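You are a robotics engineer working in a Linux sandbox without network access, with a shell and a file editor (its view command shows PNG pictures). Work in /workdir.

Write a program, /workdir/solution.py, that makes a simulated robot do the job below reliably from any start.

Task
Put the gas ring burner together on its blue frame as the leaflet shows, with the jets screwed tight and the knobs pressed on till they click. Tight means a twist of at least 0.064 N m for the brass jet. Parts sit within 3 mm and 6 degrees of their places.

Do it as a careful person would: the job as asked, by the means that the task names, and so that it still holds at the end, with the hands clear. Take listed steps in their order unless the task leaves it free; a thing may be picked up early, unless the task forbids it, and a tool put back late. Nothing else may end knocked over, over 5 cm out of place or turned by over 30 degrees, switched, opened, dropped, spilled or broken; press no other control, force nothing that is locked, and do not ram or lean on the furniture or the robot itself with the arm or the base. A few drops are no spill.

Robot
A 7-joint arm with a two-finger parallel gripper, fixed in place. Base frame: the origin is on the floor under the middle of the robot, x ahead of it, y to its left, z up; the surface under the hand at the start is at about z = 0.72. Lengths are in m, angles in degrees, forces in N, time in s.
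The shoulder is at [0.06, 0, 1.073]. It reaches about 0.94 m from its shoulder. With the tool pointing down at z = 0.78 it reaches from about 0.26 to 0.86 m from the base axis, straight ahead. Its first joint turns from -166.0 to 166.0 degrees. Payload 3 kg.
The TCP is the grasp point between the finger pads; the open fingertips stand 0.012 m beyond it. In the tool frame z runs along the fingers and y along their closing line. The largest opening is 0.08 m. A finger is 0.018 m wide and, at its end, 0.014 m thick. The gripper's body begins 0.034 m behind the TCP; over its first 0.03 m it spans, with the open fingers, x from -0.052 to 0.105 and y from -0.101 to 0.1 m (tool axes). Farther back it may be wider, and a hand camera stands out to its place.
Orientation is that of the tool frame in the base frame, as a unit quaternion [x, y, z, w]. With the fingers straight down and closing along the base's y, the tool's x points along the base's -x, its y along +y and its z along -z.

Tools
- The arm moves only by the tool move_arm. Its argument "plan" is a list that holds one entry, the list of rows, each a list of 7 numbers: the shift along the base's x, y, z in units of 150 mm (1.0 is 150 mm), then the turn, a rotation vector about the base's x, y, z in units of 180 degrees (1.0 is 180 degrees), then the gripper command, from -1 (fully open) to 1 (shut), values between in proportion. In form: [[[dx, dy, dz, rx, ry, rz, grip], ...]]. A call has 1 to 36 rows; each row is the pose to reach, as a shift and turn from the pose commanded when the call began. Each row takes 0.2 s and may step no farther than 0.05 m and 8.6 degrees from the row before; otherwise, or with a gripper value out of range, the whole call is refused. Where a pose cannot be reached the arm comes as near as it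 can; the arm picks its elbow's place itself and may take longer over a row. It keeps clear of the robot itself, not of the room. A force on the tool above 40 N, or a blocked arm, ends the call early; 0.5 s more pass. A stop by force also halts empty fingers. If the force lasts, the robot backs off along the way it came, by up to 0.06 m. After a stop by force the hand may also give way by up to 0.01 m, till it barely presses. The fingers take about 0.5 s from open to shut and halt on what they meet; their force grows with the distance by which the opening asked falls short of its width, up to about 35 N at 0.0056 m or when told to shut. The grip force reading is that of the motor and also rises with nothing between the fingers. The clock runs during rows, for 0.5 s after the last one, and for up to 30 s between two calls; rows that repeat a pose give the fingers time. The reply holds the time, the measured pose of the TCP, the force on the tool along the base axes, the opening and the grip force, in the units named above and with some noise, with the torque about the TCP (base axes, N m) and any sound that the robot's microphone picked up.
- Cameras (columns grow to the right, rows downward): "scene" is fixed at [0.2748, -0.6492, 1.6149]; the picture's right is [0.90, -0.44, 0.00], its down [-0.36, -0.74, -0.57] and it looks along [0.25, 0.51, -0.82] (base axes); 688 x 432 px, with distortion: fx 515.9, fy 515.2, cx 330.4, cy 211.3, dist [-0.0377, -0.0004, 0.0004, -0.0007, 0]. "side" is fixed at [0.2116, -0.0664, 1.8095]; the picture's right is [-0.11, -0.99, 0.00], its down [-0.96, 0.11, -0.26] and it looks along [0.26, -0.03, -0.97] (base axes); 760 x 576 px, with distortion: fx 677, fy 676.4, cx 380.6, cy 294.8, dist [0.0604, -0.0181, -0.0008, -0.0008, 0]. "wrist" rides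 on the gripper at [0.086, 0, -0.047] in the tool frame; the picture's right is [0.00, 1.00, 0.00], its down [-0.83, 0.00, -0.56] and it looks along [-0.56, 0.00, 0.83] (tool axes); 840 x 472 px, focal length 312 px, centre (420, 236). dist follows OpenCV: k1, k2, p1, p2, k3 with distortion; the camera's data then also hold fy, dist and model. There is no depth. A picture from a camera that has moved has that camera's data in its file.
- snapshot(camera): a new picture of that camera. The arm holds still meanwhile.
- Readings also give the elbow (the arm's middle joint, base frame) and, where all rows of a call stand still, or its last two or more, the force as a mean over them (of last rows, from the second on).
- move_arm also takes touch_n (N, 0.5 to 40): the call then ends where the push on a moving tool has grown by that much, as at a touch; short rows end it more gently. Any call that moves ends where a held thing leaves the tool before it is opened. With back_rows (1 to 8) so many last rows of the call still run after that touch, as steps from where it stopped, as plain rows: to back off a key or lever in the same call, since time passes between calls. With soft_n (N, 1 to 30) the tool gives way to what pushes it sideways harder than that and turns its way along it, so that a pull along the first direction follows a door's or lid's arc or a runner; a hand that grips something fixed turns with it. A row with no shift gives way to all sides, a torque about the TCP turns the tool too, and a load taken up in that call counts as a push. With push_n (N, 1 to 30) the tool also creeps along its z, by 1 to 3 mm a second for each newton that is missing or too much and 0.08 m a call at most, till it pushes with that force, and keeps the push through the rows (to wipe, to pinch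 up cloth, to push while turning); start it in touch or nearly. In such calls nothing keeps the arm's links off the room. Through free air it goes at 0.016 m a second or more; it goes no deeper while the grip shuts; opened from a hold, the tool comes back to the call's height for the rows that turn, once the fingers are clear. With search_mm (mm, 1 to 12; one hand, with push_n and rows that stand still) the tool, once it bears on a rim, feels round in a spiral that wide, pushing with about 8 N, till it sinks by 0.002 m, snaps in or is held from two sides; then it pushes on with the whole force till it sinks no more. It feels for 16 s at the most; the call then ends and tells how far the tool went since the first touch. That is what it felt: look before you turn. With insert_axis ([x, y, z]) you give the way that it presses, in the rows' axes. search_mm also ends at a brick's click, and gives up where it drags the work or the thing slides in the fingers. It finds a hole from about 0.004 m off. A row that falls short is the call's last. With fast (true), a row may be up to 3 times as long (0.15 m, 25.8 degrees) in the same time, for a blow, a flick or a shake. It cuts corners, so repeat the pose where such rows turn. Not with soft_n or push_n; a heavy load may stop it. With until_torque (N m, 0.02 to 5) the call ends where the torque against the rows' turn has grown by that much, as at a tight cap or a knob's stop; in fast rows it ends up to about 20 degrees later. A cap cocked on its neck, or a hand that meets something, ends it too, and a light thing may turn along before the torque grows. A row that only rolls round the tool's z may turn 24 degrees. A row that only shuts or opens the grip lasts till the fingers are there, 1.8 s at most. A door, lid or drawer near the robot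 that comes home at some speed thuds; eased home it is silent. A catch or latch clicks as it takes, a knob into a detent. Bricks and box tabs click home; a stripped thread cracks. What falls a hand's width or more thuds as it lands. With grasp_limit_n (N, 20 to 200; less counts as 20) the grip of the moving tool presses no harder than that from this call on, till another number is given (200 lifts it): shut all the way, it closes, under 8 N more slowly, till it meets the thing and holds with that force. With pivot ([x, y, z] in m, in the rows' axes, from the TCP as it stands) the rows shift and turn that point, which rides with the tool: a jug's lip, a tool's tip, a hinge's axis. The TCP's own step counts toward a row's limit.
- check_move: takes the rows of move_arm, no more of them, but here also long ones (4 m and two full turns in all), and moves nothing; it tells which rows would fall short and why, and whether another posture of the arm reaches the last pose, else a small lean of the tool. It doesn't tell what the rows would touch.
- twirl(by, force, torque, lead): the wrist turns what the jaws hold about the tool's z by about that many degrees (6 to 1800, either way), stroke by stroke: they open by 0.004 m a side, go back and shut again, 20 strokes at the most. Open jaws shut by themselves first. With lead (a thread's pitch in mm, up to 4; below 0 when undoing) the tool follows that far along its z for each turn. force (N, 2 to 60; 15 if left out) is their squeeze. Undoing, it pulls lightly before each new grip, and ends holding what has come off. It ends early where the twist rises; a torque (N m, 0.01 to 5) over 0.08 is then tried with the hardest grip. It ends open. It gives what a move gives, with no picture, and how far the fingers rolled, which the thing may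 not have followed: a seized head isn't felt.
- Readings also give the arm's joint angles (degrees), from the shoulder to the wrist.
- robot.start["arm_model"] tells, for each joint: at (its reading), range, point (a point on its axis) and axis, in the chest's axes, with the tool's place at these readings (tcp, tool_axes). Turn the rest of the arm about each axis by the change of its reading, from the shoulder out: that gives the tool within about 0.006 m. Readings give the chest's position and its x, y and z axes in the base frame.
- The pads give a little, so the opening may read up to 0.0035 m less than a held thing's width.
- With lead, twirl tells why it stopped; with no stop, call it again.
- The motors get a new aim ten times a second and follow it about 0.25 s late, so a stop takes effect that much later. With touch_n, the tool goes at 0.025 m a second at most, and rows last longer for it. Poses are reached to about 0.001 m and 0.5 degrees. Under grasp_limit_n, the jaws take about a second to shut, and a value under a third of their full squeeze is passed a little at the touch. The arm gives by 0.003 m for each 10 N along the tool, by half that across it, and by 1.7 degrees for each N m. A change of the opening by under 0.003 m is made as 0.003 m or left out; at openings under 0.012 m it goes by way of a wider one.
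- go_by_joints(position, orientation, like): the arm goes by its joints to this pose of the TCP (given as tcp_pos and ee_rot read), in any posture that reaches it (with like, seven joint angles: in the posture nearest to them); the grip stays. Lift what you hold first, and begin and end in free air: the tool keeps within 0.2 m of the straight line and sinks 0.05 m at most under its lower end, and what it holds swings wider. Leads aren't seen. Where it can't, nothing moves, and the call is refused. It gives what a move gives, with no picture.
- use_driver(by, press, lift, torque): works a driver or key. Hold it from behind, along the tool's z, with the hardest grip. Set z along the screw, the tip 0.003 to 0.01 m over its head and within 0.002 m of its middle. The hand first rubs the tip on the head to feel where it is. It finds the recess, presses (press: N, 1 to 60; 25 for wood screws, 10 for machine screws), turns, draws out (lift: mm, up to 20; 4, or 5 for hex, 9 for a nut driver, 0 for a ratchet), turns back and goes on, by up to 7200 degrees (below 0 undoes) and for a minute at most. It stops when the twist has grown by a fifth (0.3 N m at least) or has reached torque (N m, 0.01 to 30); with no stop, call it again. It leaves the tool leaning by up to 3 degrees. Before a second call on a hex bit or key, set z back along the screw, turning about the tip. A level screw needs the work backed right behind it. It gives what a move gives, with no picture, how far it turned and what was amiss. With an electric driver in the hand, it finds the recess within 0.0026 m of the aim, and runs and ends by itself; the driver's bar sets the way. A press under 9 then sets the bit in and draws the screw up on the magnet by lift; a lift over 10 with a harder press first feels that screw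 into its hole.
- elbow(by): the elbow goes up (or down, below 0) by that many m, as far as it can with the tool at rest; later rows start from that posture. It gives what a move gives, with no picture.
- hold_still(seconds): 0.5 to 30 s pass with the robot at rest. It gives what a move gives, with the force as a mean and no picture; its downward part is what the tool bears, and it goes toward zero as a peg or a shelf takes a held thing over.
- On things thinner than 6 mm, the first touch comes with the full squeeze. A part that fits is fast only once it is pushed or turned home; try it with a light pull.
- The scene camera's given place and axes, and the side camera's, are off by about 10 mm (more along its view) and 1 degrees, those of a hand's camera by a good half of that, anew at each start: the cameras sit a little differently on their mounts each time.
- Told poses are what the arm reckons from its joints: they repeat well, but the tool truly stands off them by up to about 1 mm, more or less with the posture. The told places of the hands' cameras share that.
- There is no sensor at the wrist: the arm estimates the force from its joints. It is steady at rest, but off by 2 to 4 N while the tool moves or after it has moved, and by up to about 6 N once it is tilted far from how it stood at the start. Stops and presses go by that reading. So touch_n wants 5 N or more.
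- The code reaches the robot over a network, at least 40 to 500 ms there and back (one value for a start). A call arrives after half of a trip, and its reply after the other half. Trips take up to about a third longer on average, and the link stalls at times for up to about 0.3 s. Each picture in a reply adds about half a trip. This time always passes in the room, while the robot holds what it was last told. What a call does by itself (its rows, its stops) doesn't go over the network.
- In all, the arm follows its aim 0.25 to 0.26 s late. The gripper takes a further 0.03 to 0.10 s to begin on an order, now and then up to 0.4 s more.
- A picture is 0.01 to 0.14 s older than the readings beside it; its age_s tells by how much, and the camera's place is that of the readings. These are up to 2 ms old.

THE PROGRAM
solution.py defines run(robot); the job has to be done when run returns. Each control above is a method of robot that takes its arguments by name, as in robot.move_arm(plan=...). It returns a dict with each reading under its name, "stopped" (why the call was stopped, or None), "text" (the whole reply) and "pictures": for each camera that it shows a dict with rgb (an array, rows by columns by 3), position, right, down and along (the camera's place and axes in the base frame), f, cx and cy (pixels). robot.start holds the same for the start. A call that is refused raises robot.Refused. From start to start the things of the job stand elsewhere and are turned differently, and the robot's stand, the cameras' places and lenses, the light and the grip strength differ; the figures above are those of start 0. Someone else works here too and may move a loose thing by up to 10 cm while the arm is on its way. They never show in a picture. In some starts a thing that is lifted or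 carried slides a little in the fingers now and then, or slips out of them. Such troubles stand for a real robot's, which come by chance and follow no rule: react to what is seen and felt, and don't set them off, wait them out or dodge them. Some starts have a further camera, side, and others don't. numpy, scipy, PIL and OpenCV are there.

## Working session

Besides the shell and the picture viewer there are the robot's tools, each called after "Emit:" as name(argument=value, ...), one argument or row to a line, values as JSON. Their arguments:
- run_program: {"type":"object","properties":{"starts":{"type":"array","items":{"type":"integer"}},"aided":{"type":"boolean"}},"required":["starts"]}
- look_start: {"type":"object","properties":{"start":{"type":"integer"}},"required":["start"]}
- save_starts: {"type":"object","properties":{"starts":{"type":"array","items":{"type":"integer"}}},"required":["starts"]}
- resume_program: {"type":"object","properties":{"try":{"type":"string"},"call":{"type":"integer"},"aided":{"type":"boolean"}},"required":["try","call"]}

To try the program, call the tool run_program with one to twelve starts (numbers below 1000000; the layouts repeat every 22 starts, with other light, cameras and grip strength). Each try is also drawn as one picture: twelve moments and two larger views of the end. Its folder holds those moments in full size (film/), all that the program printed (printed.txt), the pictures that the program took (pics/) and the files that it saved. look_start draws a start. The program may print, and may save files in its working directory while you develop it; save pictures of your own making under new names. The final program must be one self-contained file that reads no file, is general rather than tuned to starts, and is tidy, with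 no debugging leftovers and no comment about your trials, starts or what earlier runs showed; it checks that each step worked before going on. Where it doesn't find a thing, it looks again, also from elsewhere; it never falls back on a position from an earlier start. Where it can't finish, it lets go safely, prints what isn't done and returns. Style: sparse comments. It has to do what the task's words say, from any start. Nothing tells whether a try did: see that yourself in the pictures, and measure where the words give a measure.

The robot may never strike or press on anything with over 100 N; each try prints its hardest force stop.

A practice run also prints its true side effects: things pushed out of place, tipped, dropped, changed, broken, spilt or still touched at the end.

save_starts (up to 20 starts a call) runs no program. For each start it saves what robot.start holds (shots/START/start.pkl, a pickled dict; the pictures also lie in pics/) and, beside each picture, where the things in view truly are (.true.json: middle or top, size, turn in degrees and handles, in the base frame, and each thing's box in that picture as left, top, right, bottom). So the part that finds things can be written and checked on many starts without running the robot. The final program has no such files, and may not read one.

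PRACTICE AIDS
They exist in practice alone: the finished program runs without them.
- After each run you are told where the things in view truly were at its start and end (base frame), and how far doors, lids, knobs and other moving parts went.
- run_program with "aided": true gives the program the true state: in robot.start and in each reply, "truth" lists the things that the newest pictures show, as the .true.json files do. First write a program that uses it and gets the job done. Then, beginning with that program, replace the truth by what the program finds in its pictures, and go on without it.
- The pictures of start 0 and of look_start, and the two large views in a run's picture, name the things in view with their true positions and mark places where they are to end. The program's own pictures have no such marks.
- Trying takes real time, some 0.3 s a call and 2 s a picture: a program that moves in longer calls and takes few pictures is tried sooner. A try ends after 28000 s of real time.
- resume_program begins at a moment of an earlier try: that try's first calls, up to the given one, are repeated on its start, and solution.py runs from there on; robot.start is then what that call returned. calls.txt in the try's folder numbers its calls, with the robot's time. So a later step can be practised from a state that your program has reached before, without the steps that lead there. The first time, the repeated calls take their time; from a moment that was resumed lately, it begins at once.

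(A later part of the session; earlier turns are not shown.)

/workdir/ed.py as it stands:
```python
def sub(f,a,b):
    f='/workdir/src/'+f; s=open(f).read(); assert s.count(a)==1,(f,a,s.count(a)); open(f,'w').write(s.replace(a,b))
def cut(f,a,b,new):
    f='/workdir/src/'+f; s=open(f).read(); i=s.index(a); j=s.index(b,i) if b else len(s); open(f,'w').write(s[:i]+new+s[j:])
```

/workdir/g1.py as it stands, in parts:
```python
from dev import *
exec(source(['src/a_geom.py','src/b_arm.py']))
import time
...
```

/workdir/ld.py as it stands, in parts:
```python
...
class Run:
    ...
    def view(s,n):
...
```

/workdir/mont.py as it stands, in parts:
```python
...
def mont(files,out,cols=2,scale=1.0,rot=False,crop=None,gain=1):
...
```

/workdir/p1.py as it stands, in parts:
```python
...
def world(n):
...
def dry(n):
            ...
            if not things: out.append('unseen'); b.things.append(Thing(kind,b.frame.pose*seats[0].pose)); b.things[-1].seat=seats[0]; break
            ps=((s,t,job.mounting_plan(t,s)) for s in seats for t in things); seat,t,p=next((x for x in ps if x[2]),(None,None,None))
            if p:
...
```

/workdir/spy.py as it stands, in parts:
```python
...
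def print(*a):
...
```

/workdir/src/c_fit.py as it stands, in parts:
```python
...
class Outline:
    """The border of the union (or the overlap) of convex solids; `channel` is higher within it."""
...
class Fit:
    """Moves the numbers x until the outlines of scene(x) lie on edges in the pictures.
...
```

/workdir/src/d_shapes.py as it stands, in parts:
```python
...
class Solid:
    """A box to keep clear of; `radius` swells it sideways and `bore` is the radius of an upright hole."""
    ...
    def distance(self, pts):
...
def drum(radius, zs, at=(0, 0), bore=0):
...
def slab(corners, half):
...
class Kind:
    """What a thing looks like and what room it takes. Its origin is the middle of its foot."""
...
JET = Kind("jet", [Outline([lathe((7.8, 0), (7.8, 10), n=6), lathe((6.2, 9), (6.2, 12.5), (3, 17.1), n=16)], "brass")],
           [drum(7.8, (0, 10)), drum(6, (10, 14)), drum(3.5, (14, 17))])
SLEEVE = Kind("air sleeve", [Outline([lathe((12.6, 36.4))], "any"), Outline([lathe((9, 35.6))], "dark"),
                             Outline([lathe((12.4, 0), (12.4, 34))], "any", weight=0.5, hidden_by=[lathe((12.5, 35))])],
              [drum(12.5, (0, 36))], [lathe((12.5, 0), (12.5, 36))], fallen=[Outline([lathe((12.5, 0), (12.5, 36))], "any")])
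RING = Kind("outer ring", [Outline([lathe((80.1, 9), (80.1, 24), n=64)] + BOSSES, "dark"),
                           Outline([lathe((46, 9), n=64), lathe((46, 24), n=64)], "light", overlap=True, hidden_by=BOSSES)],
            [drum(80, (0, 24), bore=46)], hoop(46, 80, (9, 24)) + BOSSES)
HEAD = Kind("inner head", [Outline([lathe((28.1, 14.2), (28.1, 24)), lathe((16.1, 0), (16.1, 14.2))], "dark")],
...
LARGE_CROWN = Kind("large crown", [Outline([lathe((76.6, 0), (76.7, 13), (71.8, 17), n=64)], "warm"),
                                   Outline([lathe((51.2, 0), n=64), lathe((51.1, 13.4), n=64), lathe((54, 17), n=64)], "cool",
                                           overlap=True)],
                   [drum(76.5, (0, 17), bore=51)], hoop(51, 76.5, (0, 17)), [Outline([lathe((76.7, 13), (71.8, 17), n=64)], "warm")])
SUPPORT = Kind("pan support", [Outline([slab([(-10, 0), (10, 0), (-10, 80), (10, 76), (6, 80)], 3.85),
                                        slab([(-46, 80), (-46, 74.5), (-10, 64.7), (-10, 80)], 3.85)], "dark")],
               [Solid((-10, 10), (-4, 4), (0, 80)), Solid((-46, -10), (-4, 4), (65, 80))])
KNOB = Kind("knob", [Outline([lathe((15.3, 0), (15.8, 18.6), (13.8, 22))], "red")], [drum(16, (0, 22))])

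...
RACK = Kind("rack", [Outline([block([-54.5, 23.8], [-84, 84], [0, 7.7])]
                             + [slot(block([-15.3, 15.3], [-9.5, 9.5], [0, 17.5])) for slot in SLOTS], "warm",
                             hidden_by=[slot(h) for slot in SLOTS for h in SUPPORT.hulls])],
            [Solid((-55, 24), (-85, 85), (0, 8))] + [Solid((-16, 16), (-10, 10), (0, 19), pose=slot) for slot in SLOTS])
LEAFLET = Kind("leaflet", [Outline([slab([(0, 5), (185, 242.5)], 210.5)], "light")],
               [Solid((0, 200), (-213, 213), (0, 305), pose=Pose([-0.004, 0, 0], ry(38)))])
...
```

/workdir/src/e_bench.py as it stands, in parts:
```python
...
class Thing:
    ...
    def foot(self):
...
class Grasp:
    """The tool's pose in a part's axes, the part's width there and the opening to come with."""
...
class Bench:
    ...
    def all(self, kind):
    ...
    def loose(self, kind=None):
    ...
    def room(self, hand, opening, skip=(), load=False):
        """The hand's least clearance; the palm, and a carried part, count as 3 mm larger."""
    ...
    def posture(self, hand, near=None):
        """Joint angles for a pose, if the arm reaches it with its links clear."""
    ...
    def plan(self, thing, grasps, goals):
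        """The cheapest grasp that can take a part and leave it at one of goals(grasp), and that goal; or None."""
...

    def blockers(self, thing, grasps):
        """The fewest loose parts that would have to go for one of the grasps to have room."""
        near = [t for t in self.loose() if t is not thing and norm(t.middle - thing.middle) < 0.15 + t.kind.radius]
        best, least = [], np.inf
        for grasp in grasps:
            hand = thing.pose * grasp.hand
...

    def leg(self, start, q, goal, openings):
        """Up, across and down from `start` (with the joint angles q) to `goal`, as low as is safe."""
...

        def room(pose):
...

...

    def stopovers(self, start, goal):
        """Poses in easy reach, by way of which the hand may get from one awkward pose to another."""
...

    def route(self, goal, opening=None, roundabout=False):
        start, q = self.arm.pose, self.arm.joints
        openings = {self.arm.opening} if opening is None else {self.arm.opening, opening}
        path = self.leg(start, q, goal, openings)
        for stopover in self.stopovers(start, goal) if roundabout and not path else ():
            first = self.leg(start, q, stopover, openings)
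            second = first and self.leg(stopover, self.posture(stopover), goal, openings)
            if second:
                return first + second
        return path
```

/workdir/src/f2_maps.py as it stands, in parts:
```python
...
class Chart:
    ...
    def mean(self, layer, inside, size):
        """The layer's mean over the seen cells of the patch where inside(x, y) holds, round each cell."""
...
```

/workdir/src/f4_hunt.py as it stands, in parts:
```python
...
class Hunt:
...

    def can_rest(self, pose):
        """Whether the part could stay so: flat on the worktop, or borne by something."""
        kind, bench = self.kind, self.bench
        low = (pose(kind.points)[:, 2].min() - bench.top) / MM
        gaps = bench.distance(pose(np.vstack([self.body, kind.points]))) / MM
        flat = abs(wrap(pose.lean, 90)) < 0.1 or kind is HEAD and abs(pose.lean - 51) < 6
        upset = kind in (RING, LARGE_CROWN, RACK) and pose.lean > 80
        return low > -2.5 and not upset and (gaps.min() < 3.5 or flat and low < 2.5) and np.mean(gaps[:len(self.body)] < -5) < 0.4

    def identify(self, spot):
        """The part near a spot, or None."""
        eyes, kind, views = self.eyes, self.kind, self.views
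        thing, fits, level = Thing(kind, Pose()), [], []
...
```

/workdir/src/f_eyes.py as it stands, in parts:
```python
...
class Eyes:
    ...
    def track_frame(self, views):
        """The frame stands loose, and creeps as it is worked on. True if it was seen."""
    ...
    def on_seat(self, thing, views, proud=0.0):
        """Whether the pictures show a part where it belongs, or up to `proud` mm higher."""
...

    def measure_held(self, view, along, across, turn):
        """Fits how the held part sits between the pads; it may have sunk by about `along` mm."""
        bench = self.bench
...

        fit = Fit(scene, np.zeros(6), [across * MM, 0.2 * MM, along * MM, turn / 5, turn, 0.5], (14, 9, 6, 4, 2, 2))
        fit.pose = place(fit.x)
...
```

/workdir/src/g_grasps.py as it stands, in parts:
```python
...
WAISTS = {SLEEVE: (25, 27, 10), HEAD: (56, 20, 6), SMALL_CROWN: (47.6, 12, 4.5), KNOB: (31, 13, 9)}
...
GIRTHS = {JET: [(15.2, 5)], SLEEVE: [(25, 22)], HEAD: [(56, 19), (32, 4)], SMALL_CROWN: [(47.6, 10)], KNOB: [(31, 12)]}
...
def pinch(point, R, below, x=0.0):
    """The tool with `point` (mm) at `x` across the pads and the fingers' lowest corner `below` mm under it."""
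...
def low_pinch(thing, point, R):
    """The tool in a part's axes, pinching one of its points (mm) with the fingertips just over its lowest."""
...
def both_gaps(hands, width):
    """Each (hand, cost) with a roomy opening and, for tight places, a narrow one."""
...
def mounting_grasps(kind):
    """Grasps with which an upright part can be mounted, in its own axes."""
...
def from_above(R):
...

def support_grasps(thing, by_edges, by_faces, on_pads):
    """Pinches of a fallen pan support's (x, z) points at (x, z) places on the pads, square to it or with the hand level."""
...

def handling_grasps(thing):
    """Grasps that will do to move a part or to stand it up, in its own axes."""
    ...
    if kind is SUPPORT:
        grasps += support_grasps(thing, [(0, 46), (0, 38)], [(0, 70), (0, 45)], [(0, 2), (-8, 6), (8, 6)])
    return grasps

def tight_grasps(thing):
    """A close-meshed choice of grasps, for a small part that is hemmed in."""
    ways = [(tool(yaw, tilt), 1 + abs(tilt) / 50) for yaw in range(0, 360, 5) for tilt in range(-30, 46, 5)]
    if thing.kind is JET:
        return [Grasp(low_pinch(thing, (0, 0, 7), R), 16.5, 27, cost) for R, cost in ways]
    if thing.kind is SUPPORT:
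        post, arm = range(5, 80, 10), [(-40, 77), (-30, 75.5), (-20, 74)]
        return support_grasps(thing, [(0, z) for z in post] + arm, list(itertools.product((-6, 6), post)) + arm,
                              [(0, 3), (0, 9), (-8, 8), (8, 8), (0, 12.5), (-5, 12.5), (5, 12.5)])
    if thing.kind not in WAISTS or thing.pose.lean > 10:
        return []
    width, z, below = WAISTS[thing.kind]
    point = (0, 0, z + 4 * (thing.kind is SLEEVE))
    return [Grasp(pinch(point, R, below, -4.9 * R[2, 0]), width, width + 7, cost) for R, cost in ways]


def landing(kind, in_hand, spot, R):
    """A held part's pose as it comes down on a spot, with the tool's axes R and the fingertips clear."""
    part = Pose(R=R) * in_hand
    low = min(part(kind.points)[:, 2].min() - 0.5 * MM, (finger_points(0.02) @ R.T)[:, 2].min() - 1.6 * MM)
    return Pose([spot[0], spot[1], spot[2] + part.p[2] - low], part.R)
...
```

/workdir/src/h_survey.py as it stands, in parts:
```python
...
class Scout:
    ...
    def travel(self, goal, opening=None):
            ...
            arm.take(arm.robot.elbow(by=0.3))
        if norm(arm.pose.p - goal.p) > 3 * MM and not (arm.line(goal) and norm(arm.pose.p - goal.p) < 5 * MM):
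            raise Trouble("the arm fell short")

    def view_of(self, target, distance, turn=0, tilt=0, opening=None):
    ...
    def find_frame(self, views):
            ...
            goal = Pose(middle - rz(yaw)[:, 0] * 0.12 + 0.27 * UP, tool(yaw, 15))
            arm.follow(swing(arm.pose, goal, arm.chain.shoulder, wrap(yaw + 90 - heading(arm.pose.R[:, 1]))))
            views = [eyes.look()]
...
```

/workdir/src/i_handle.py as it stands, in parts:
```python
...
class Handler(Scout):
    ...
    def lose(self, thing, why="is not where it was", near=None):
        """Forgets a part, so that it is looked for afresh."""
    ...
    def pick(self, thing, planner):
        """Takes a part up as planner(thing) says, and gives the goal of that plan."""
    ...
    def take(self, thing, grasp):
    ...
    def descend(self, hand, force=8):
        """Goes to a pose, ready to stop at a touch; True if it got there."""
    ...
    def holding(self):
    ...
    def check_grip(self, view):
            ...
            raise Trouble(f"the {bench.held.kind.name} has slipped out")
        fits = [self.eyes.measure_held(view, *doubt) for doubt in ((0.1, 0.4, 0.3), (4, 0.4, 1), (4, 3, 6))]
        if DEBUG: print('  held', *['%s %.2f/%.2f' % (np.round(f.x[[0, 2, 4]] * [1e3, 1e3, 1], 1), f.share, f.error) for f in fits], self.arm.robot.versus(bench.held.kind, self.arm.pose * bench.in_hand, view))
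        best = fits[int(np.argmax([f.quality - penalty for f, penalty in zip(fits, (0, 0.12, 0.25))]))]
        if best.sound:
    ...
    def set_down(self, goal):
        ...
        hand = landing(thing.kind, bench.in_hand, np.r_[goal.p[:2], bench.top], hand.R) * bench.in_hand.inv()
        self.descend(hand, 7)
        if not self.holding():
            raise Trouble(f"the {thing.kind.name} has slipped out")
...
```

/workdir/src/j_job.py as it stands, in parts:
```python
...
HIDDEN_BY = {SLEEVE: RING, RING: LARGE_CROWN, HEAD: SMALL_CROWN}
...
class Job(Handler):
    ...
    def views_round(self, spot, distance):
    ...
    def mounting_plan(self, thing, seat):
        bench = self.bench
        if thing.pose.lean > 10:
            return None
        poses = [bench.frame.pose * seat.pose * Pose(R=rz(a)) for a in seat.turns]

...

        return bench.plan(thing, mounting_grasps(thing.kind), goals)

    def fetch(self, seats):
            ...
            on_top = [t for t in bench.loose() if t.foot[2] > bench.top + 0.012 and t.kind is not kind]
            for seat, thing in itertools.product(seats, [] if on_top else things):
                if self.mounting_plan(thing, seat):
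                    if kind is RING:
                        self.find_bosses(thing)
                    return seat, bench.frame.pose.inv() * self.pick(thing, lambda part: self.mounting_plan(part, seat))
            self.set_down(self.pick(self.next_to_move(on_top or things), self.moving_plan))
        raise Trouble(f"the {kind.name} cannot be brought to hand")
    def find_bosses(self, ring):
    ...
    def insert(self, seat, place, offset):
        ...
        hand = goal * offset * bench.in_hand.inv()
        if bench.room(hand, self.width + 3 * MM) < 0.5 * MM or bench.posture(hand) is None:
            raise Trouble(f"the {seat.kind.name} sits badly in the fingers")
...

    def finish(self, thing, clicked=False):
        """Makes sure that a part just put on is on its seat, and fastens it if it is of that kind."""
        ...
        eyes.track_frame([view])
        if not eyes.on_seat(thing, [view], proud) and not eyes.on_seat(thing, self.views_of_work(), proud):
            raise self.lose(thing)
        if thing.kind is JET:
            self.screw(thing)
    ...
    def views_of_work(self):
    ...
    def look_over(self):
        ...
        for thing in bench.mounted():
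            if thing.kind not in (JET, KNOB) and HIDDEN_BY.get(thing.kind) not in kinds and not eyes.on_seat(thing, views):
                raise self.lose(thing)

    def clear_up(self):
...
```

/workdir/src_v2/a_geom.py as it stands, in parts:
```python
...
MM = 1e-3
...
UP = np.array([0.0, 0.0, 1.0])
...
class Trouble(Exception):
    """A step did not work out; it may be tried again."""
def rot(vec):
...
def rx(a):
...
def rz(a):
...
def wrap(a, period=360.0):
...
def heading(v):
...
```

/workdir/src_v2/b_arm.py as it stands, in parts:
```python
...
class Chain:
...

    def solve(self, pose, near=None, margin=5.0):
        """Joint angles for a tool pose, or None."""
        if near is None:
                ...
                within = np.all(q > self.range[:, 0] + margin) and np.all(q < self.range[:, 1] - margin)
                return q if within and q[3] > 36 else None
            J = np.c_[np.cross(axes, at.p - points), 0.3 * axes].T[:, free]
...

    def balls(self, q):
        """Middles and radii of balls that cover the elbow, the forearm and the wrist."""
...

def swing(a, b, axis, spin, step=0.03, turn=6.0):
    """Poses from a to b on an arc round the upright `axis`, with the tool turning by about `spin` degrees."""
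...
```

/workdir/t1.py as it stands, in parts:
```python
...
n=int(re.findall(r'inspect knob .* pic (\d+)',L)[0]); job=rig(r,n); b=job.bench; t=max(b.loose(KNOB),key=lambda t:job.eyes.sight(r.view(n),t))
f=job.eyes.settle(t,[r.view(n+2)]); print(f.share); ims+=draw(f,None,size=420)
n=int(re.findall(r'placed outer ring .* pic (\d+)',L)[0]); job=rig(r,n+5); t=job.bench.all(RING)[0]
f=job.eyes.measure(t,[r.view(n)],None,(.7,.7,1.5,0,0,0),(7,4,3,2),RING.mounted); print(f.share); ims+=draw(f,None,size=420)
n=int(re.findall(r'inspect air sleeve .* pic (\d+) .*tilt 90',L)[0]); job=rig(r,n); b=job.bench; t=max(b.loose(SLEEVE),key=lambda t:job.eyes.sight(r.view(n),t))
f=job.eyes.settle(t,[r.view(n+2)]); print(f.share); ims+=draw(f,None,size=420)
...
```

View /workdir/v/m.png

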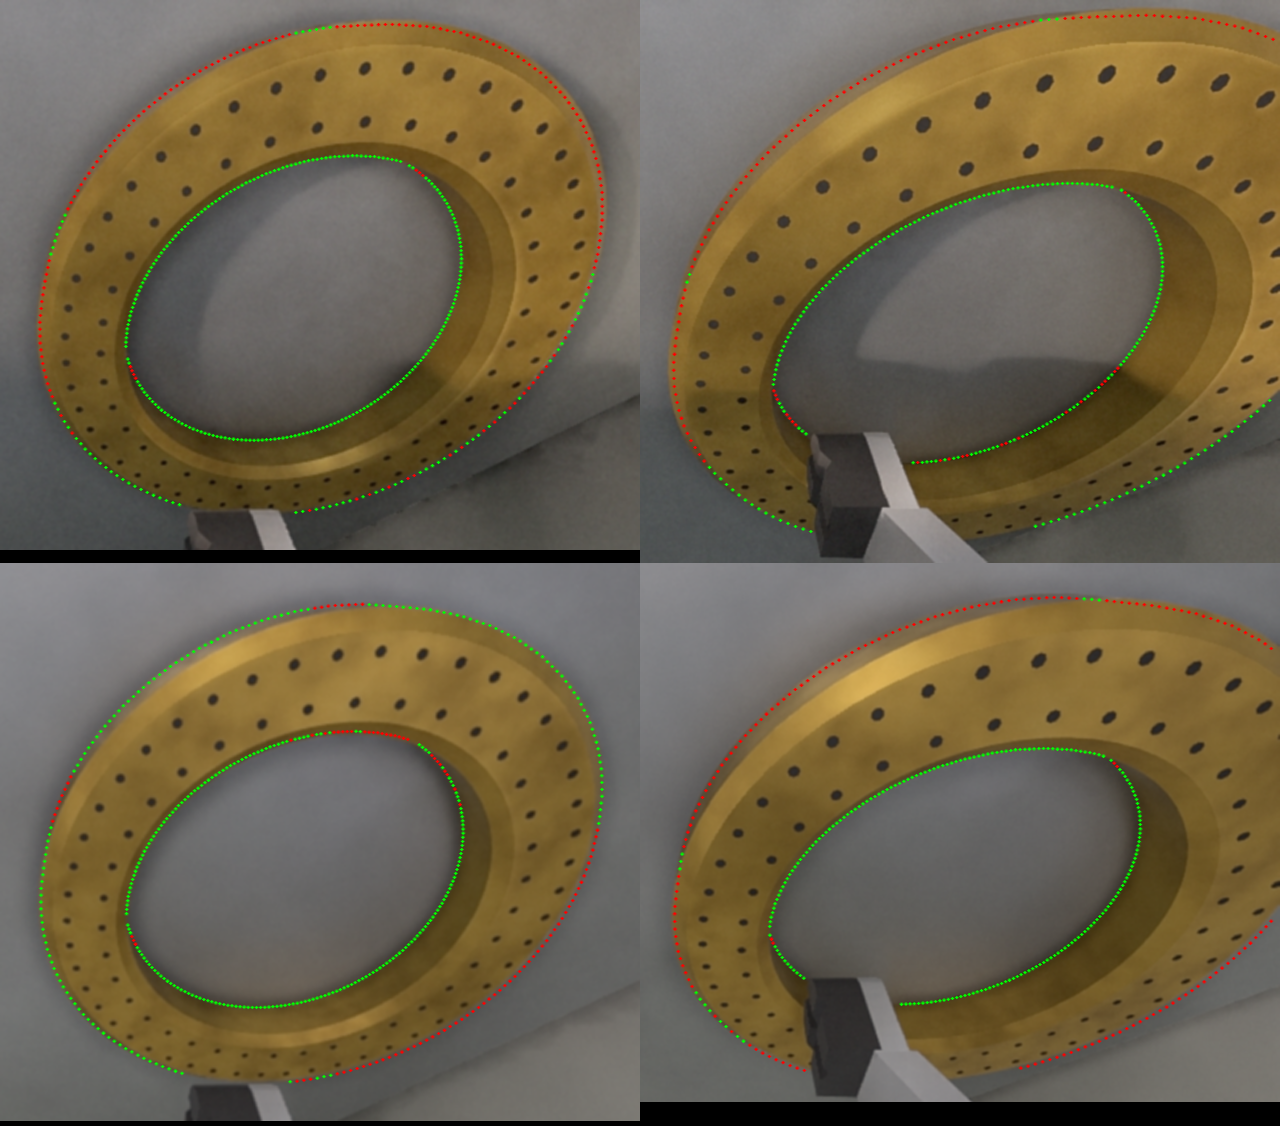

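```bash
cd /workdir; sed -i 's/f=job.eyes.settle(t,\[r.view(n+2)\]); print(f.share); ims+=draw(f,None,size=420)\nn=int(re.findall(r.placed pan//' t1.py; python - <<'E'
s=open('/workdir/t1.py').read(); i=s.index("inspect air sleeve"); s=s[:i]+s[i:].replace("[r.view(n+2)]","[r.view(min(k for k in r.f if k>n))]",1); open('/workdir/t1.py','w').write(s)
E
python t1.py && python - <<'E'
import cv2; im=cv2.imread('/workdir/v/m.png'); print(im.shape)
E
```

```text
0.4945054945054945
0.6866666666666666
0.8123456790123457
0.8827586206896552
0.7071428571428572
(840, 1260, 3)
```

View /workdir/v/m.png

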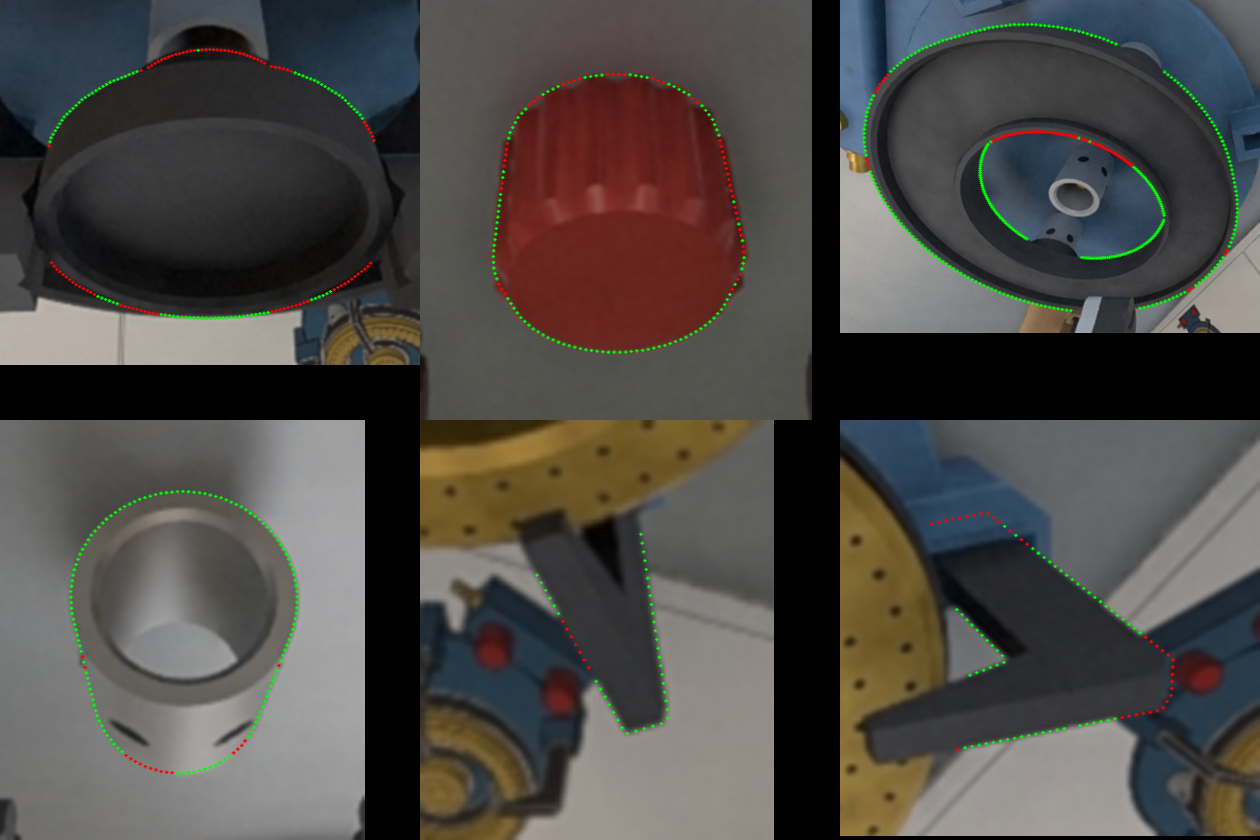

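```bash
cd /workdir; cp -r src src_v3; python - <<'E'
from ed import *
# --- arm
sub('b_arm.py','''                return q if within and q[3] > 36 else None''','''                return q if within and q[3] > 36 and q[5] > 14 and abs(q[4]) < 90 else None''')
sub('b_arm.py','''        """Joint angles for a tool pose, or None."""''','''        """Joint angles for a tool pose, with the elbow and the wrist well bent; or None."""''')
sub('h_survey.py','''        if norm(arm.pose.p - goal.p) > 3 * MM and not (arm.line(goal) and norm(arm.pose.p - goal.p) < 5 * MM):
            raise Trouble("the arm fell short")
''','''        short = norm(arm.pose.p - goal.p) > 3 * MM and not (arm.line(goal) and norm(arm.pose.p - goal.p) < 5 * MM)
        if short or abs(arm.joints[2]) > 80 or abs(arm.joints[4]) > 125:
            self.unwind()
            raise Trouble("the arm has got into an awkward posture")

    def unwind(self):
        """Takes the arm back to its usual posture, well above the bench."""
        arm, height = self.arm, self.bench.top + 0.33
        for _ in range(3):
            arm.shift(max(0.0, height - arm.pose.p[2]) * UP)
        bearing = self.bearing(arm.pose.p)
        home = Pose(np.r_[(arm.chain.shoulder + 0.45 * rz(bearing)[:, 0])[:2], height], tool(bearing))
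        if arm.pose.p[2] > height - 0.12:
            arm.take(arm.robot.go_by_joints(position=home.p.tolist(), orientation=Rotation.from_matrix(home.R).as_quat().tolist(),
                                            like=arm.chain.solve(home).tolist()))
''')
# --- shapes
sub('d_shapes.py','''            [drum(80, (0, 24), bore=46)], hoop''','''            [drum(80, (0, 18), bore=46), drum(80, (18, 24), bore=77), drum(50, (18, 24), bore=46)], hoop''')
cut('d_shapes.py','SUPPORT = Kind(','KNOB = Kind(','''

def support_outlines(low):
    return [Outline([slab([(-10, low), (10, low), (-10, 80), (10, 76), (6, 80)], 3.85),
                     slab([(-46, 80), (-46, 74.5), (-10, 64.7), (-10, 80)], 3.85)], "dark")]


SUPPORT = Kind("pan support", support_outlines(0), [Solid((-10, 10), (-4, 4), (0, 80)), Solid((-46, -10), (-4, 4), (65, 80))],
               mounted=support_outlines(20))
''')
# --- eyes
sub('f_eyes.py','''    def measure_held(self, view, along, across, turn):
        """Fits how the held part sits between the pads; it may have sunk by about `along` mm."""''','''    def measure_held(self, view, along, across, turn, sunk=0):
        """Fits how the held part sits between the pads; it may have sunk by `sunk` mm, give or take `along`."""''')
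sub('f_eyes.py','''Fit(scene, np.zeros(6), [across * MM''','''Fit(scene, [0, 0, sunk * MM, 0, 0, 0], [across * MM''')
sub('i_handle.py','''for doubt in ((0.1, 0.4, 0.3), (4, 0.4, 1), (4, 3, 6))]''','''for doubt in
                ((0.1, 0.4, 0.3), (4, 0.4, 1), (4, 3, 6), (3, 0.6, 4, 5), (3, 0.6, 4, 10))]''')
sub('i_handle.py','''zip(fits, (0, 0.12, 0.25))''','''zip(fits, (0, 0.12, 0.25, 0.2, 0.25))''')
cut('f4_hunt.py','    def can_rest(','    def identify(','''    def can_rest(self, pose):
        """Whether the part could stay so: balanced on the worktop, or borne by something."""
        kind, bench = self.kind, self.bench
        corners, body = pose(kind.points), pose(self.body)
        low = corners[:, 2].min() - bench.top
        gaps = bench.distance(np.vstack([body, corners])) / MM
        feet = cv2.convexHull((corners[corners[:, 2] < bench.top + low + 2.5 * MM, :2] / MM).astype(np.float32))
        balanced = low < 2.5 * MM and cv2.pointPolygonTest(feet, tuple(body.mean(axis=0)[:2] / MM), True) > -4
        upset = kind in (RING, LARGE_CROWN, RACK) and pose.lean > 80
        return low > -2.5 * MM and not upset and (balanced or gaps.min() < 3.5) and np.mean(gaps[:len(body)] < -5) < 0.4

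''')
# --- grasps
cut('g_grasps.py','def support_grasps(','def handling_grasps(','''def free_grasps(thing, pinches, on_pads):
    """Grasps for (point, closing line, width, cost) pinches, square to the part or with the hand level.

    Each pinched point is tried at the (x, z) places `on_pads`.
    """
    pose, low, grasps = thing.pose, thing.foot[2] / MM, []
    for point, closing, width, cost in pinches:
        point, hands = pose(np.multiply(point, MM)) / MM, []
        for line in (pose.R @ closing, -pose.R @ closing):
            slope = np.degrees(np.arcsin(np.clip(line[2], -1, 1)))
            for roll, tilt in itertools.product({slope, 0} if abs(slope) > 5 else [slope], range(-45, 46, 15)):
                R = rz(heading(line) - 90) @ rx(roll) @ tool(0, tilt)
                for across, along in on_pads if from_above(R) and abs(slope - roll) < (35 if thing.kind is SUPPORT else 10) else ():
                    lowest = pinch(point, R, point[2] - low - 1.8, across).p / MM
                    along = max(along, (point - lowest) @ R[:, 2])
                    if along < 12.6:
                        hands.append((pose.inv() * Pose((point - R @ [across, 0, along]) * MM, R),
                                      cost + abs(roll) / 20 + abs(slope - roll) / 10 + np.hypot(across, along) / 10))
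        grasps += both_gaps(hands, width)
        grasps += [Grasp(hand, width, width + 24, more + 0.4) for hand, more in hands if thing.kind is SUPPORT]
    return grasps


def support_pinches(by_edges, by_faces):
    ways = [(p, 2, 10) if p[0] < -10 else (p, 0, 20) for p in by_edges] + [(p, 1, 8) for p in by_faces]
    return [((x, 0, z), np.eye(3)[axis], width, np.hypot(x + 6, z - 48) / 20) for (x, z), axis, width in ways]


def round_pinches(thing):
    """Across a turned part, starting from where that is level, and from end to end."""
    kind, level = thing.kind, heading(thing.pose.R[2]) + 90
    turns = range(0, 180, 10) if abs(thing.pose.lean - 90) > 50 else (0, -12, 12, -25, 25)
    girths = GIRTHS[kind] + [(25, 7), (25, 14), (25, 29)] * (kind is SLEEVE)
    return [((0, 0, z), rz(level + a)[:, 0], width, 1) for width, z in girths for a in turns] + \\
        [((0, 0, kind.height / MM / 2), UP, kind.height / MM, 2)]


''')
sub('g_grasps.py','''support_grasps(thing, [(0, 46), (0, 38)], [(0, 70), (0, 45)], [(0, 2), (-8, 6), (8, 6)])''','''free_grasps(thing, support_pinches([(0, 46), (0, 38)], [(0, 70), (0, 45)]), [(0, 2), (-8, 6), (8, 6)])''')
cut('g_grasps.py','def tight_grasps(','def landing(','''def tight_grasps(thing):
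    """A close-meshed choice of grasps, for a part that is hemmed in."""
    kind, grasps = thing.kind, []
    ways = [(tool(yaw, tilt), 1 + abs(tilt) / 50) for yaw in range(0, 360, 5) for tilt in range(-30, 46, 5)]
    if kind is SUPPORT:
        post, arm = range(5, 80, 10), [(-40, 77), (-30, 75.5), (-20, 74)]
        pinches = support_pinches([(0, z) for z in post] + arm, list(itertools.product((-6, 6), post)) + arm)
        return free_grasps(thing, pinches, [(0, 3), (0, 9), (-8, 8), (8, 8), (0, 12.5), (-5, 12.5), (5, 12.5)])
    if kind is JET:
        grasps = [Grasp(low_pinch(thing, (0, 0, 7), R), 16.5, 27, cost) for R, cost in ways]
    if kind in GIRTHS and thing.pose.lean > 10:
        return grasps + free_grasps(thing, round_pinches(thing), [(0, 4), (0, 9.5), (-6, 9), (6, 9)])
    if kind in WAISTS:
        width, z, below = WAISTS[kind]
        point = (0, 0, z + 4 * (kind is SLEEVE))
        return [Grasp(pinch(point, R, below, -4.9 * R[2, 0]), width, width + 7, cost) for R, cost in ways]
    return grasps


''')
# --- bench
sub('e_bench.py','''        near = [t for t in self.loose() if t is not thing and norm(t.middle - thing.middle) < 0.15 + t.kind.radius]
''','''        near = [t for t in self.loose() if t is not thing and norm(t.middle - thing.middle) < 0.15 + t.kind.radius
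                and not self.bears(t)]
''')
sub('e_bench.py','''    def blockers(self''','''    def bears(self, thing):
        """Whether another loose part rests on this one."""
        return any(t.foot[2] > thing.foot[2] + 0.01 and solid.distance(thing.pose.inv()(t.pose(t.kind.points))).min() < 3 * MM
                   for t in self.loose() for solid in thing.kind.solids)

    def blockers(self''')
# --- set down
sub('i_handle.py','''        self.descend(hand, 7)
        if not self.holding():''','''        self.descend(hand.raised(-2 * MM * (thing.kind is SUPPORT and goal.lean < 2)), 7)
        if not self.holding():''')
# --- job
sub('j_job.py','''        if thing.pose.lean > 10:
            return None
''','''        if thing.pose.lean > 10 and thing.kind is not SUPPORT:
            return None
''')
sub('j_job.py','''        return bench.plan(thing, mounting_grasps(thing.kind), goals)''','''        return bench.plan(thing, [g for g in mounting_grasps(thing.kind) if from_above(thing.pose.R @ g.hand.R)], goals)''')
sub('j_job.py','''            for seat, thing in itertools.product(seats, [] if on_top else things):
                if self.mounting_plan(thing, seat):
                    if kind is RING:
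                        self.find_bosses(thing)
                    return seat, bench.frame.pose.inv() * self.pick(thing, lambda part: self.mounting_plan(part, seat))
''','''            pairs = [(seat, thing) for seat in seats for thing in things if not on_top and self.mounting_plan(thing, seat)]
            if pairs:
                choices = Counter(itertools.chain(*pairs))
                seat, thing = min(pairs, key=lambda pair: choices[pair[0]] + choices[pair[1]])
                if kind is RING:
                    self.find_bosses(thing)
                return seat, bench.frame.pose.inv() * self.pick(thing, lambda part: self.mounting_plan(part, seat))
''')
sub('j_job.py','''        if bench.room(hand, self.width + 3 * MM) < 0.5 * MM or''','''        if bench.room(hand.raised(1.5 * MM), self.width + 3 * MM) < 0.5 * MM or''')
sub('j_job.py','''        if not eyes.on_seat(thing, [view], proud) and not eyes.on_seat(thing, self.views_of_work(), proud):
            raise self.lose(thing)
''','''        self.confirm(thing, [view], proud)
''')
sub('j_job.py','''    def finish(self''','''    def confirm(self, thing, views, proud=0):
        """Gives a part up as lost if neither these pictures nor closer ones show it on its seat."""
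        if not self.eyes.on_seat(thing, views, proud):
            views = self.views_round(thing.middle, 0.16 + thing.kind.radius)
            self.eyes.track_frame(views)
            if not any(self.eyes.on_seat(thing, pair, proud) for pair in itertools.combinations(views, 2)):
                raise self.lose(thing)

    def finish(self''')
sub('j_job.py','''            if thing.kind not in (JET, KNOB) and HIDDEN_BY.get(thing.kind) not in kinds and not eyes.on_seat(thing, views):
                raise self.lose(thing)
''','''            if thing.kind not in (JET, KNOB) and HIDDEN_BY.get(thing.kind) not in kinds:
                self.confirm(thing, views)
''')
s=open('p1.py').read()
s=s.replace("ps=((s,t,job.mounting_plan(t,s)) for s in seats for t in things); seat,t,p=next((x for x in ps if x[2]),(None,None,None))","ps=[x for x in ((s,t,job.mounting_plan(t,s)) for s in seats for t in things) if x[2]]; C=Counter(y for x in ps for y in x[:2]); seat,t,p=min(ps,key=lambda x:C[x[0]]+C[x[1]]) if ps else (None,None,None)")
open('p1.py','w').write(s)
E
sh mk.sh; ls v/world*.pkl | wc -l; export OMP_NUM_THREADS=1; (timeout 570 python p1.py 0 1 2 3 4 5 6 7 8 9 10 > v/a.txt 2>&1 &) ; timeout 560 python p1.py 11 12 13 14 15 16 17 18 19 20 21 > v/b.txt 2>&1; sleep 5; cat v/a.txt v/b.txt | cut -c1-260
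```

```text
22
0 23s mv10>8[3] mv0>0 up-25>48 je/120 up-25>48 je/120 up-25>48 je/120 sl(10) sl(10) sl ri he cr cr su su su su kn(-20) kn(30)
1 5s up45>-24 mv10>10 mv10>10 mv10>10 mv10>10 mv10>10 mv10>10 mv10>10 mv10>10 mv10>10 LOOP
2 4s up-25>48 mv10>10 mv10>10 mv10>10 mv10>10 mv10>10 mv10>10 mv10>10 mv10>10 mv10>10 LOOP
3 8s mv10>10 up45>-24 mv10>10 mv10>10 mv10>10 mv10>10 mv10>10 mv10>10 mv10>10 mv10>10 LOOP
4 7s mv10>12 up45>-24 mv10>10 mv10>10 mv10>10 mv10>10 mv10>10 mv10>10 mv10>10 mv10>10 LOOP
5 6s mv10>8 up-25>48 mv10>10 mv10>10 mv10>10 mv10>10 mv10>10 mv10>10 mv10>10 mv10>10 LOOP
6 5s mv20>20[4] up-25>48 mv10>10 mv10>10 mv10>10 mv10>10 mv10>10 mv10>10 mv10>10 mv10>10 LOOP
7 4s up-20>48[2] mv10>10 mv10>10 mv10>10 mv10>10 mv10>10 mv10>10 mv10>10 mv10>10 mv10>10 LOOP
8 7s mv0>0 up-25>48 mv10>10 mv10>10 mv10>10 mv10>10 mv10>10 mv10>10 mv10>10 mv10>10 LOOP
9 4s up35>-28 mv10>10 mv10>10 mv10>10 mv10>10 mv10>10 mv10>10 mv10>10 mv10>10 mv10>10 LOOP
10 18s up-25>48[2] je/120 mv10>10 up45>-24 mv10>10 mv10>10 mv10>10 mv10>10 mv10>10 mv10>10 mv10>10 mv10>10 LOOP
11 4s up-25>48 mv10>10 mv10>10 mv10>10 mv10>10 mv10>10 mv10>10 mv10>10 mv10>10 mv10>10 LOOP
12 10s mv10>12 mv10>40 up45>-24!NOWAY-down mv10>10 mv10>10 mv10>10 mv10>10 mv10>10 mv10>10 mv10>10 LOOP
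13 6s up-25>48 mv10>10 mv10>10 mv10>10 mv10>10 mv10>10 mv10>10 mv10>10 mv10>10 mv10>10 LOOP
14 55s up-20>48[2] je/120 SU:mv0>0 mv0>-20[3] up35>-28 je/120 STUCK jet[ 0.1468 -0.2718  0.0068] sl(10) sl(-10) SU:mv0>0 sl(20) ri he cr cr su su su su kn(10) kn(30)
15 8s mv10>10[4] up-20>48 mv10>10 mv10>10 mv10>10 mv10>10 mv10>10 mv10>10 mv10>10 mv10>10 LOOP
16 5s up45>-24 mv10>10 mv10>10 mv10>10 mv10>10 mv10>10 mv10>10 mv10>10 mv10>10 mv10>10 LOOP
17 7s mv20>20 up-25>48 mv10>10 mv10>10 mv10>10 mv10>10 mv10>10 mv10>10 mv10>10 mv10>10 LOOP
18 4s up-25>48 mv10>10 mv10>10 mv10>10 mv10>10 mv10>10 mv10>10 mv10>10 mv10>10 mv10>10 LOOP
19 9s mv10>10 up45>-24 mv10>10 mv10>10 mv10>10 mv10>10 mv10>10 mv10>10 mv10>10 mv10>10 LOOP
20 24s mv10>10 mv-10>-12 up-25>48 je/120 up-25>48 je/60 up-25>48 je/120 sl(20) sl(10) sl ri he cr cr su su su su kn(-20) kn(30)
21 9s mv10>12 up45>-24 mv10>10 mv10>10 mv10>10 mv10>10 mv10>10 mv10>10 mv10>10 mv10>10 LOOP
```

```bash
cd /workdir; python - <<'E'
from ed import *
cut('b_arm.py','    def solve(self','    def balls(','''    def roll(self, pose):
        """About what the last joint reads at a tool pose."""
        middle = self.range[6].mean()
        return middle + wrap(heading(pose.p - self.shoulder) + 90 - heading(pose.R[:, 1]) - middle)

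    def solve(self, pose, near=None):
        """Joint angles for a tool pose, well within their ranges and with the forearm not twisted far; or None."""
        roll, (low, high) = self.roll(pose), (self.range + [5, -5]).T
        q = np.array([heading(pose.p - self.shoulder), 20, 0, 110, 0, 50, roll] if near is None else near, float)
        free = [0, 1, 3, 4, 5, 6]
        for _ in range(25 * int(low[6] < roll < high[6])):
            at, points, axes = self.forward(q)
            miss = np.r_[pose.p - at.p, 0.3 * cv2.Rodrigues(pose.R @ at.R.T)[0].ravel()]
            if norm(miss) < 3e-4:
                q[6] = roll + wrap(q[6] - roll)
                return q if np.all(q > low) and np.all(q < high) and q[3] > 36 else None
            J = np.c_[np.cross(axes, at.p - points), 0.3 * axes].T[:, free]
            step = np.degrees(np.linalg.solve(J.T @ J + 1e-4 * np.eye(6), J.T @ miss))
            q[free] += step * min(1, 30 / np.abs(step).max())
            if abs(q[4]) > 110:
                q[4:] = wrap(q[4] + 180), -q[5], q[6] + 180
        return None

''')
cut('b_arm.py','def swing(',None,'''def leaning(R):
    """The shortest turn from straight down to the tool's direction."""
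    axis = np.cross(R[:, 2], UP)
    return axis * np.degrees(np.arctan2(norm(axis), -R[2, 2])) / max(norm(axis), 1e-9)


def swing(a, b, chain, step=0.03, turn=6.0):
    """Poses from a to b on an arc round the shoulder. The lean changes apart from the spin, which keeps the wrist from winding up."""
    axis = chain.shoulder
    ra, rb = norm((a.p - axis)[:2]), norm((b.p - axis)[:2])
    start = heading(a.p - axis)
    sweep = wrap(heading(b.p - axis) - start)
    lean_a, lean_b = leaning(a.R), rz(-sweep) @ leaning(b.R)
    plumb_a, plumb_b = (rot(-leaning(p.R)) @ p.R for p in (a, b))
    spin = sweep + chain.roll(a) - chain.roll(b)
    spin += wrap(heading(plumb_b[:, 1]) - heading(plumb_a[:, 1]) - spin)
    way = np.hypot(np.radians(sweep) * max(ra, rb), np.hypot(rb - ra, b.p[2] - a.p[2]))
    n = int(max(way / step, (abs(spin) + norm(lean_b - lean_a) + abs(sweep) / 2) / turn)) + 1
    return [Pose([*(axis + rz(start + sweep * t)[:, 0] * (ra + (rb - ra) * t))[:2], a.p[2] + (b.p[2] - a.p[2]) * t],
                 rot(rz(sweep * t) @ (lean_a + (lean_b - lean_a) * t)) @ rz(spin * t) @ plumb_a) for t in np.arange(1, n + 1) / n]
''')
cut('e_bench.py','    def leg(','    def stopovers(','''    def leg(self, start, goal, openings):
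        """Up, across and down from `start` to `goal`, as low as is safe."""
        def room(pose):
            return min(self.room(pose, o, load=bool(self.held)) for o in openings)

        if self.posture(goal) is None:
            return None
        for level in self.floor + np.array([0, 0.03, 0.06, 0.09, 0.12, 0.16, 0.21, 0.27, 0.34]):
            a, b = (pose.raised(max(0.0, level - pose.p[2])) for pose in (start, goal))
            across = swing(a, b, self.chain)
            wanted = min(0.015, room(a) - MM, room(b) - MM)
            if wanted < 0.008 and norm(a.p - b.p) + abs(self.chain.roll(a) - self.chain.roll(b)) * MM > 0.03:
                continue
            if all(room(p) >= wanted for p in swing(a, b, self.chain, 0.015)) and all(self.posture(p) is not None for p in across[1:-1]):
                up = between(start, a) if a.p[2] > start.p[2] else []
                return up + across + (between(b, goal) if b.p[2] > goal.p[2] else [])
        return None

''')
cut('e_bench.py','    def route(',None,'''    def route(self, goal, opening=None, roundabout=False):
        start = self.arm.pose
        openings = {self.arm.opening} if opening is None else {self.arm.opening, opening}
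        path = self.leg(start, goal, openings)
        for stopover in self.stopovers(start, goal) if roundabout and not path else ():
            first = self.leg(start, stopover, openings)
            second = first and self.leg(stopover, goal, openings)
            if second:
                return first + second
        return path
''')
sub('h_survey.py','swing(arm.pose, goal, arm.chain.shoulder, wrap(yaw + 90 - heading(arm.pose.R[:, 1])))','swing(arm.pose, goal, arm.chain)')
E
grep -n "margin\|swing(" src/*.py | cut -c1-120; sh mk.sh; export OMP_NUM_THREADS=1; (timeout 570 python p1.py 0 1 2 3 4 5 6 7 8 9 10 > v/a.txt 2>&1 &) ; timeout 560 python p1.py 11 12 13 14 15 16 17 18 19 20 21 > v/b.txt 2>&1; sleep 15; cat v/a.txt v/b.txt | cut -c1-260
```

```text
src/b_arm.py:119:def swing(a, b, chain, step=0.03, turn=6.0):
src/c_fit.py:48:    def inside(self, uv, margin=2):
src/c_fit.py:49:        return np.all((uv > margin) & (uv < self.size - 1 - margin), axis=-1)
src/e_bench.py:187:            across = swing(a, b, self.chain)
src/e_bench.py:191:            if all(room(p) >= wanted for p in swing(a, b, self.chain, 0.015)) and all(self.posture(p)
src/h_survey.py:68:            arm.follow(swing(arm.pose, goal, arm.chain))
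0 14s mv0>0 mv0>0 up45>-24 je/120 up45>-24 je/120 up-25>48 je/120 sl sl sl ri he cr cr su su su su kn kn
1 38s up45>-20 je/120 up-20>48[2] je/60 mv30>16!NOWAY-stand!NOWAY-carry up-25>48 je/120 sl sl sl ri he cr cr su su su su kn kn
2 8s up-25>48 je/120 up-25>48 je/120 up-25>48 je/120 sl sl sl ri he cr cr su(-10) su su su kn kn
3 12s mv10>10 up-20>48 je/120 up-20>48 je/60 mv-10>-10[3] up-20>48 je/120 sl sl sl ri he cr cr su su su mv-10>-10 su kn kn
4 15s mv0>0 up-25>48 je/120 up-25>48 je/120 mv-10>-12 up45>-24 je/120 sl sl sl ri he cr(30) cr su su su mv0>0 su kn kn
5 15s mv0>0 up45>-20 je/120 up35>-28 je/120 mv0>0 up45>-24 je/120 sl sl sl ri he(-10) cr cr su su su mv0>0 su kn(-20) kn
6 16s mv0>0 up45>-24 je/120 up-20>48[2] je/120 mv0>8[3] up-25>48 je/120 sl sl sl ri he cr cr su su su mv0>0 su kn kn(-20)
7 41s up-20>48[2] je/120 mv0>0 up45>-20 je/60 up-25>48 je/120 sl sl SU:mv0>0 mv*40>40[4] sl ri he cr(-30) cr su su su su kn kn
8 13s up-25>48 je/120 up-25>48 je/120 up40>-28 je/120 sl sl sl ri he cr cr su(-10) su su su kn kn
11 11s up-25>48 je/120 up-25>48 je/120 mv0>0 up45>-20 je/120 sl sl sl(-10) ri he cr cr su su su(-10) su(-10) kn kn
12 13s up-20>48 je/120 up-20>48[3] je/60 up45>-20 je/120 sl sl sl ri he cr(-10) cr su(30) su su su kn(-20) kn
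13 10s up45>-20 je/120 up-20>48 je/120 up-25>48 je/120 sl sl sl ri unseen cr(-10) cr su su su su kn kn
14 48s up-20>48[2] je/120 SU:mv0>0 mv0>-24[3] up45>-24 je/120 STUCK jet[ 0.1468 -0.2718  0.0068] sl sl(-10) SU:mv0>0 sl(20) ri he cr cr su su su su kn kn
15 10s up-20>48 je/120 up45>-20 je/60 up-20>48 je/120 sl sl sl(-10) ri he cr cr su su su su kn kn
16 17s up45>-20 je/120 up-25>48 je/60 mv-25>-24[3] up-25>48 je/120 sl sl sl ri he cr cr su(30) su su su kn(-10) kn
17 13s up35>-28 je/120 up-25>48 je/60 mv0>0 up40>-24 je/120 sl sl sl ri he cr(-10) cr su su su su kn kn
18 21s up40>-24 je/120 up-25>48 je/60 SU:mv0>0 mv5>5[4] up-20>48 je/120 sl sl sl ri he cr(-30) cr su su su su kn kn
19 20s mv0>0 up-20>48 je/120 up-25>48 je/60 SU:mv0>0 mv20>16[3] up-25>48 je/120 sl sl sl ri he cr cr su(-20) su su su kn kn
20 15s mv0>0 mv0>0 up45>-24 je/120 up-25>48 je/60 up-25>48 je/120 sl sl sl ri he cr cr su su su su kn kn
21 14s mv0>0 up-20>48 je/120 up-20>48[2] je/120 mv-10>-20 up45>-20 je/120 sl sl sl ri he cr(-10) cr(-10) su su su(-10) mv-10>-10 su kn kn
```

```bash
cd /workdir; cat v/a.txt | tail -2 | cut -c1-250; python - <<'E'
from ed import *
sub('b_arm.py','''        for _ in range(25 * int(low[6] < roll < high[6])):''','''        for _ in range(25 if low[6] - 15 < roll < high[6] + 15 else 0):''')
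E
cat > t7.py <<'E'
from p1 import *
for n in map(int,sys.argv[1:]):
    job,b=world(n); inv=b.origin.inv()
    t=max(b.loose(JET),key=lambda t:inv(t.middle)[0]); print(n,'jet',inv(t.middle),t.middle,'along',wrap(heading(t.pose.R[:,2])-b.origin.yaw),'reach',norm((t.middle-b.chain.shoulder)[:2]))
    print(' rack',inv(b.all(RACK)[0].pose.p),wrap(b.all(RACK)[0].pose.yaw-b.origin.yaw),'leaflet',inv(b.all(LEAFLET)[0].pose.p))
    near=[x for x in b.loose() if x is not t]
    G=handling_grasps(t)+tight_grasps(t); rows=[]
    for g in G:
        h=t.pose*g.hand; r0=min(b.room(h.withdrawn(z),g.gap,near) for z in (0,.03,.06,.09))
        if r0>0:
            r1=min(b.room(h.withdrawn(z),g.gap) for z in (0,.03,.06,.09))
            rows.append((round(r1/MM,1),round(r0/MM,1),round(wrap(heading(h.R[:,1])-90-b.origin.yaw)),tilt(h),b.chain.solve(h) is not None,b.posture(h) is not None,b.posture(h.raised(.09)) is not None,g.gap))
    print(len(G),len(rows),'reachable',sum(r[4] for r in rows),sum(r[5] for r in rows),sum(r[5] and r[6] for r in rows))
    for r in sorted([r for r in rows if r[5]],reverse=True)[:6]: print('  ',r)
    for r in sorted(rows,reverse=True)[:4]: print('  any',r)
E
OMP_NUM_THREADS=1 python t7.py 9 14; python - <<'E'
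import cv2
from mont import mont
ims=[cv2.imread(f'/workdir/shots/{n}/pics/000_scene.png') for n in (9,14)]
mont(ims,'/workdir/v/m.png',2,1)
E
```

```text
9 41s up35>-28 je/120 mv10>8[3] up35>-28 je/60 SU:mv0>0 SU:mv0>0 STUCK jet[ 0.0996 -0.2769  0.0068] sl sl sl(42) ri he cr cr su su su su kn kn
10 19s mv0>-20 up-25>48 je/120 up-25>48 je/120 mv-15>-16[4]!NOWAY-carry up45>-24 je/120 sl sl sl ri he cr cr su su su su kn(-10) kn
9 jet [ 0.1081 -0.2765  0.0068] [ 0.7583 -0.5066  0.7268] along 2.230565168503688 reach 0.8625399458554881
 rack [ 0.015 -0.232  0.   ] -4.407999099098333 leaflet [ 0.1292 -0.0038  0.    ]
1720 539 reachable 2 2 2
   (np.float64(-6.7), np.float64(1.1), 150, 30, True, True, True, 0.027)
   (np.float64(-6.8), np.float64(3.4), 155, 30, True, True, True, 0.027)
  any (np.float64(6.9), np.float64(6.9), -178, 0, False, False, False, 0.0292)
  any (np.float64(6.9), np.float64(6.9), -178, 0, False, False, False, 0.0292)
  any (np.float64(6.8), np.float64(6.8), -178, 0, False, False, False, 0.0292)
  any (np.float64(6.8), np.float64(6.8), -178, 0, False, False, False, 0.0292)
14 jet [ 0.1486 -0.2634  0.0068] [ 0.7998 -0.443   0.7273] along 77.87025776754842 reach 0.8623605976761942
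 rack [ 0.0258 -0.2358  0.    ] -0.00883335816902786 leaflet [0.128  0.0305 0.    ]
1720 511 reachable 0 0 0
  any (np.float64(5.6), np.float64(5.6), 80, 10, False, False, False, 0.027)
  any (np.float64(5.5), np.float64(5.5), 80, 0, False, False, False, 0.027)
  any (np.float64(5.5), np.float64(5.5), 80, -5, False, False, False, 0.027)
  any (np.float64(5.4), np.float64(6.9), 78, 0, False, False, False, 0.0292)
```

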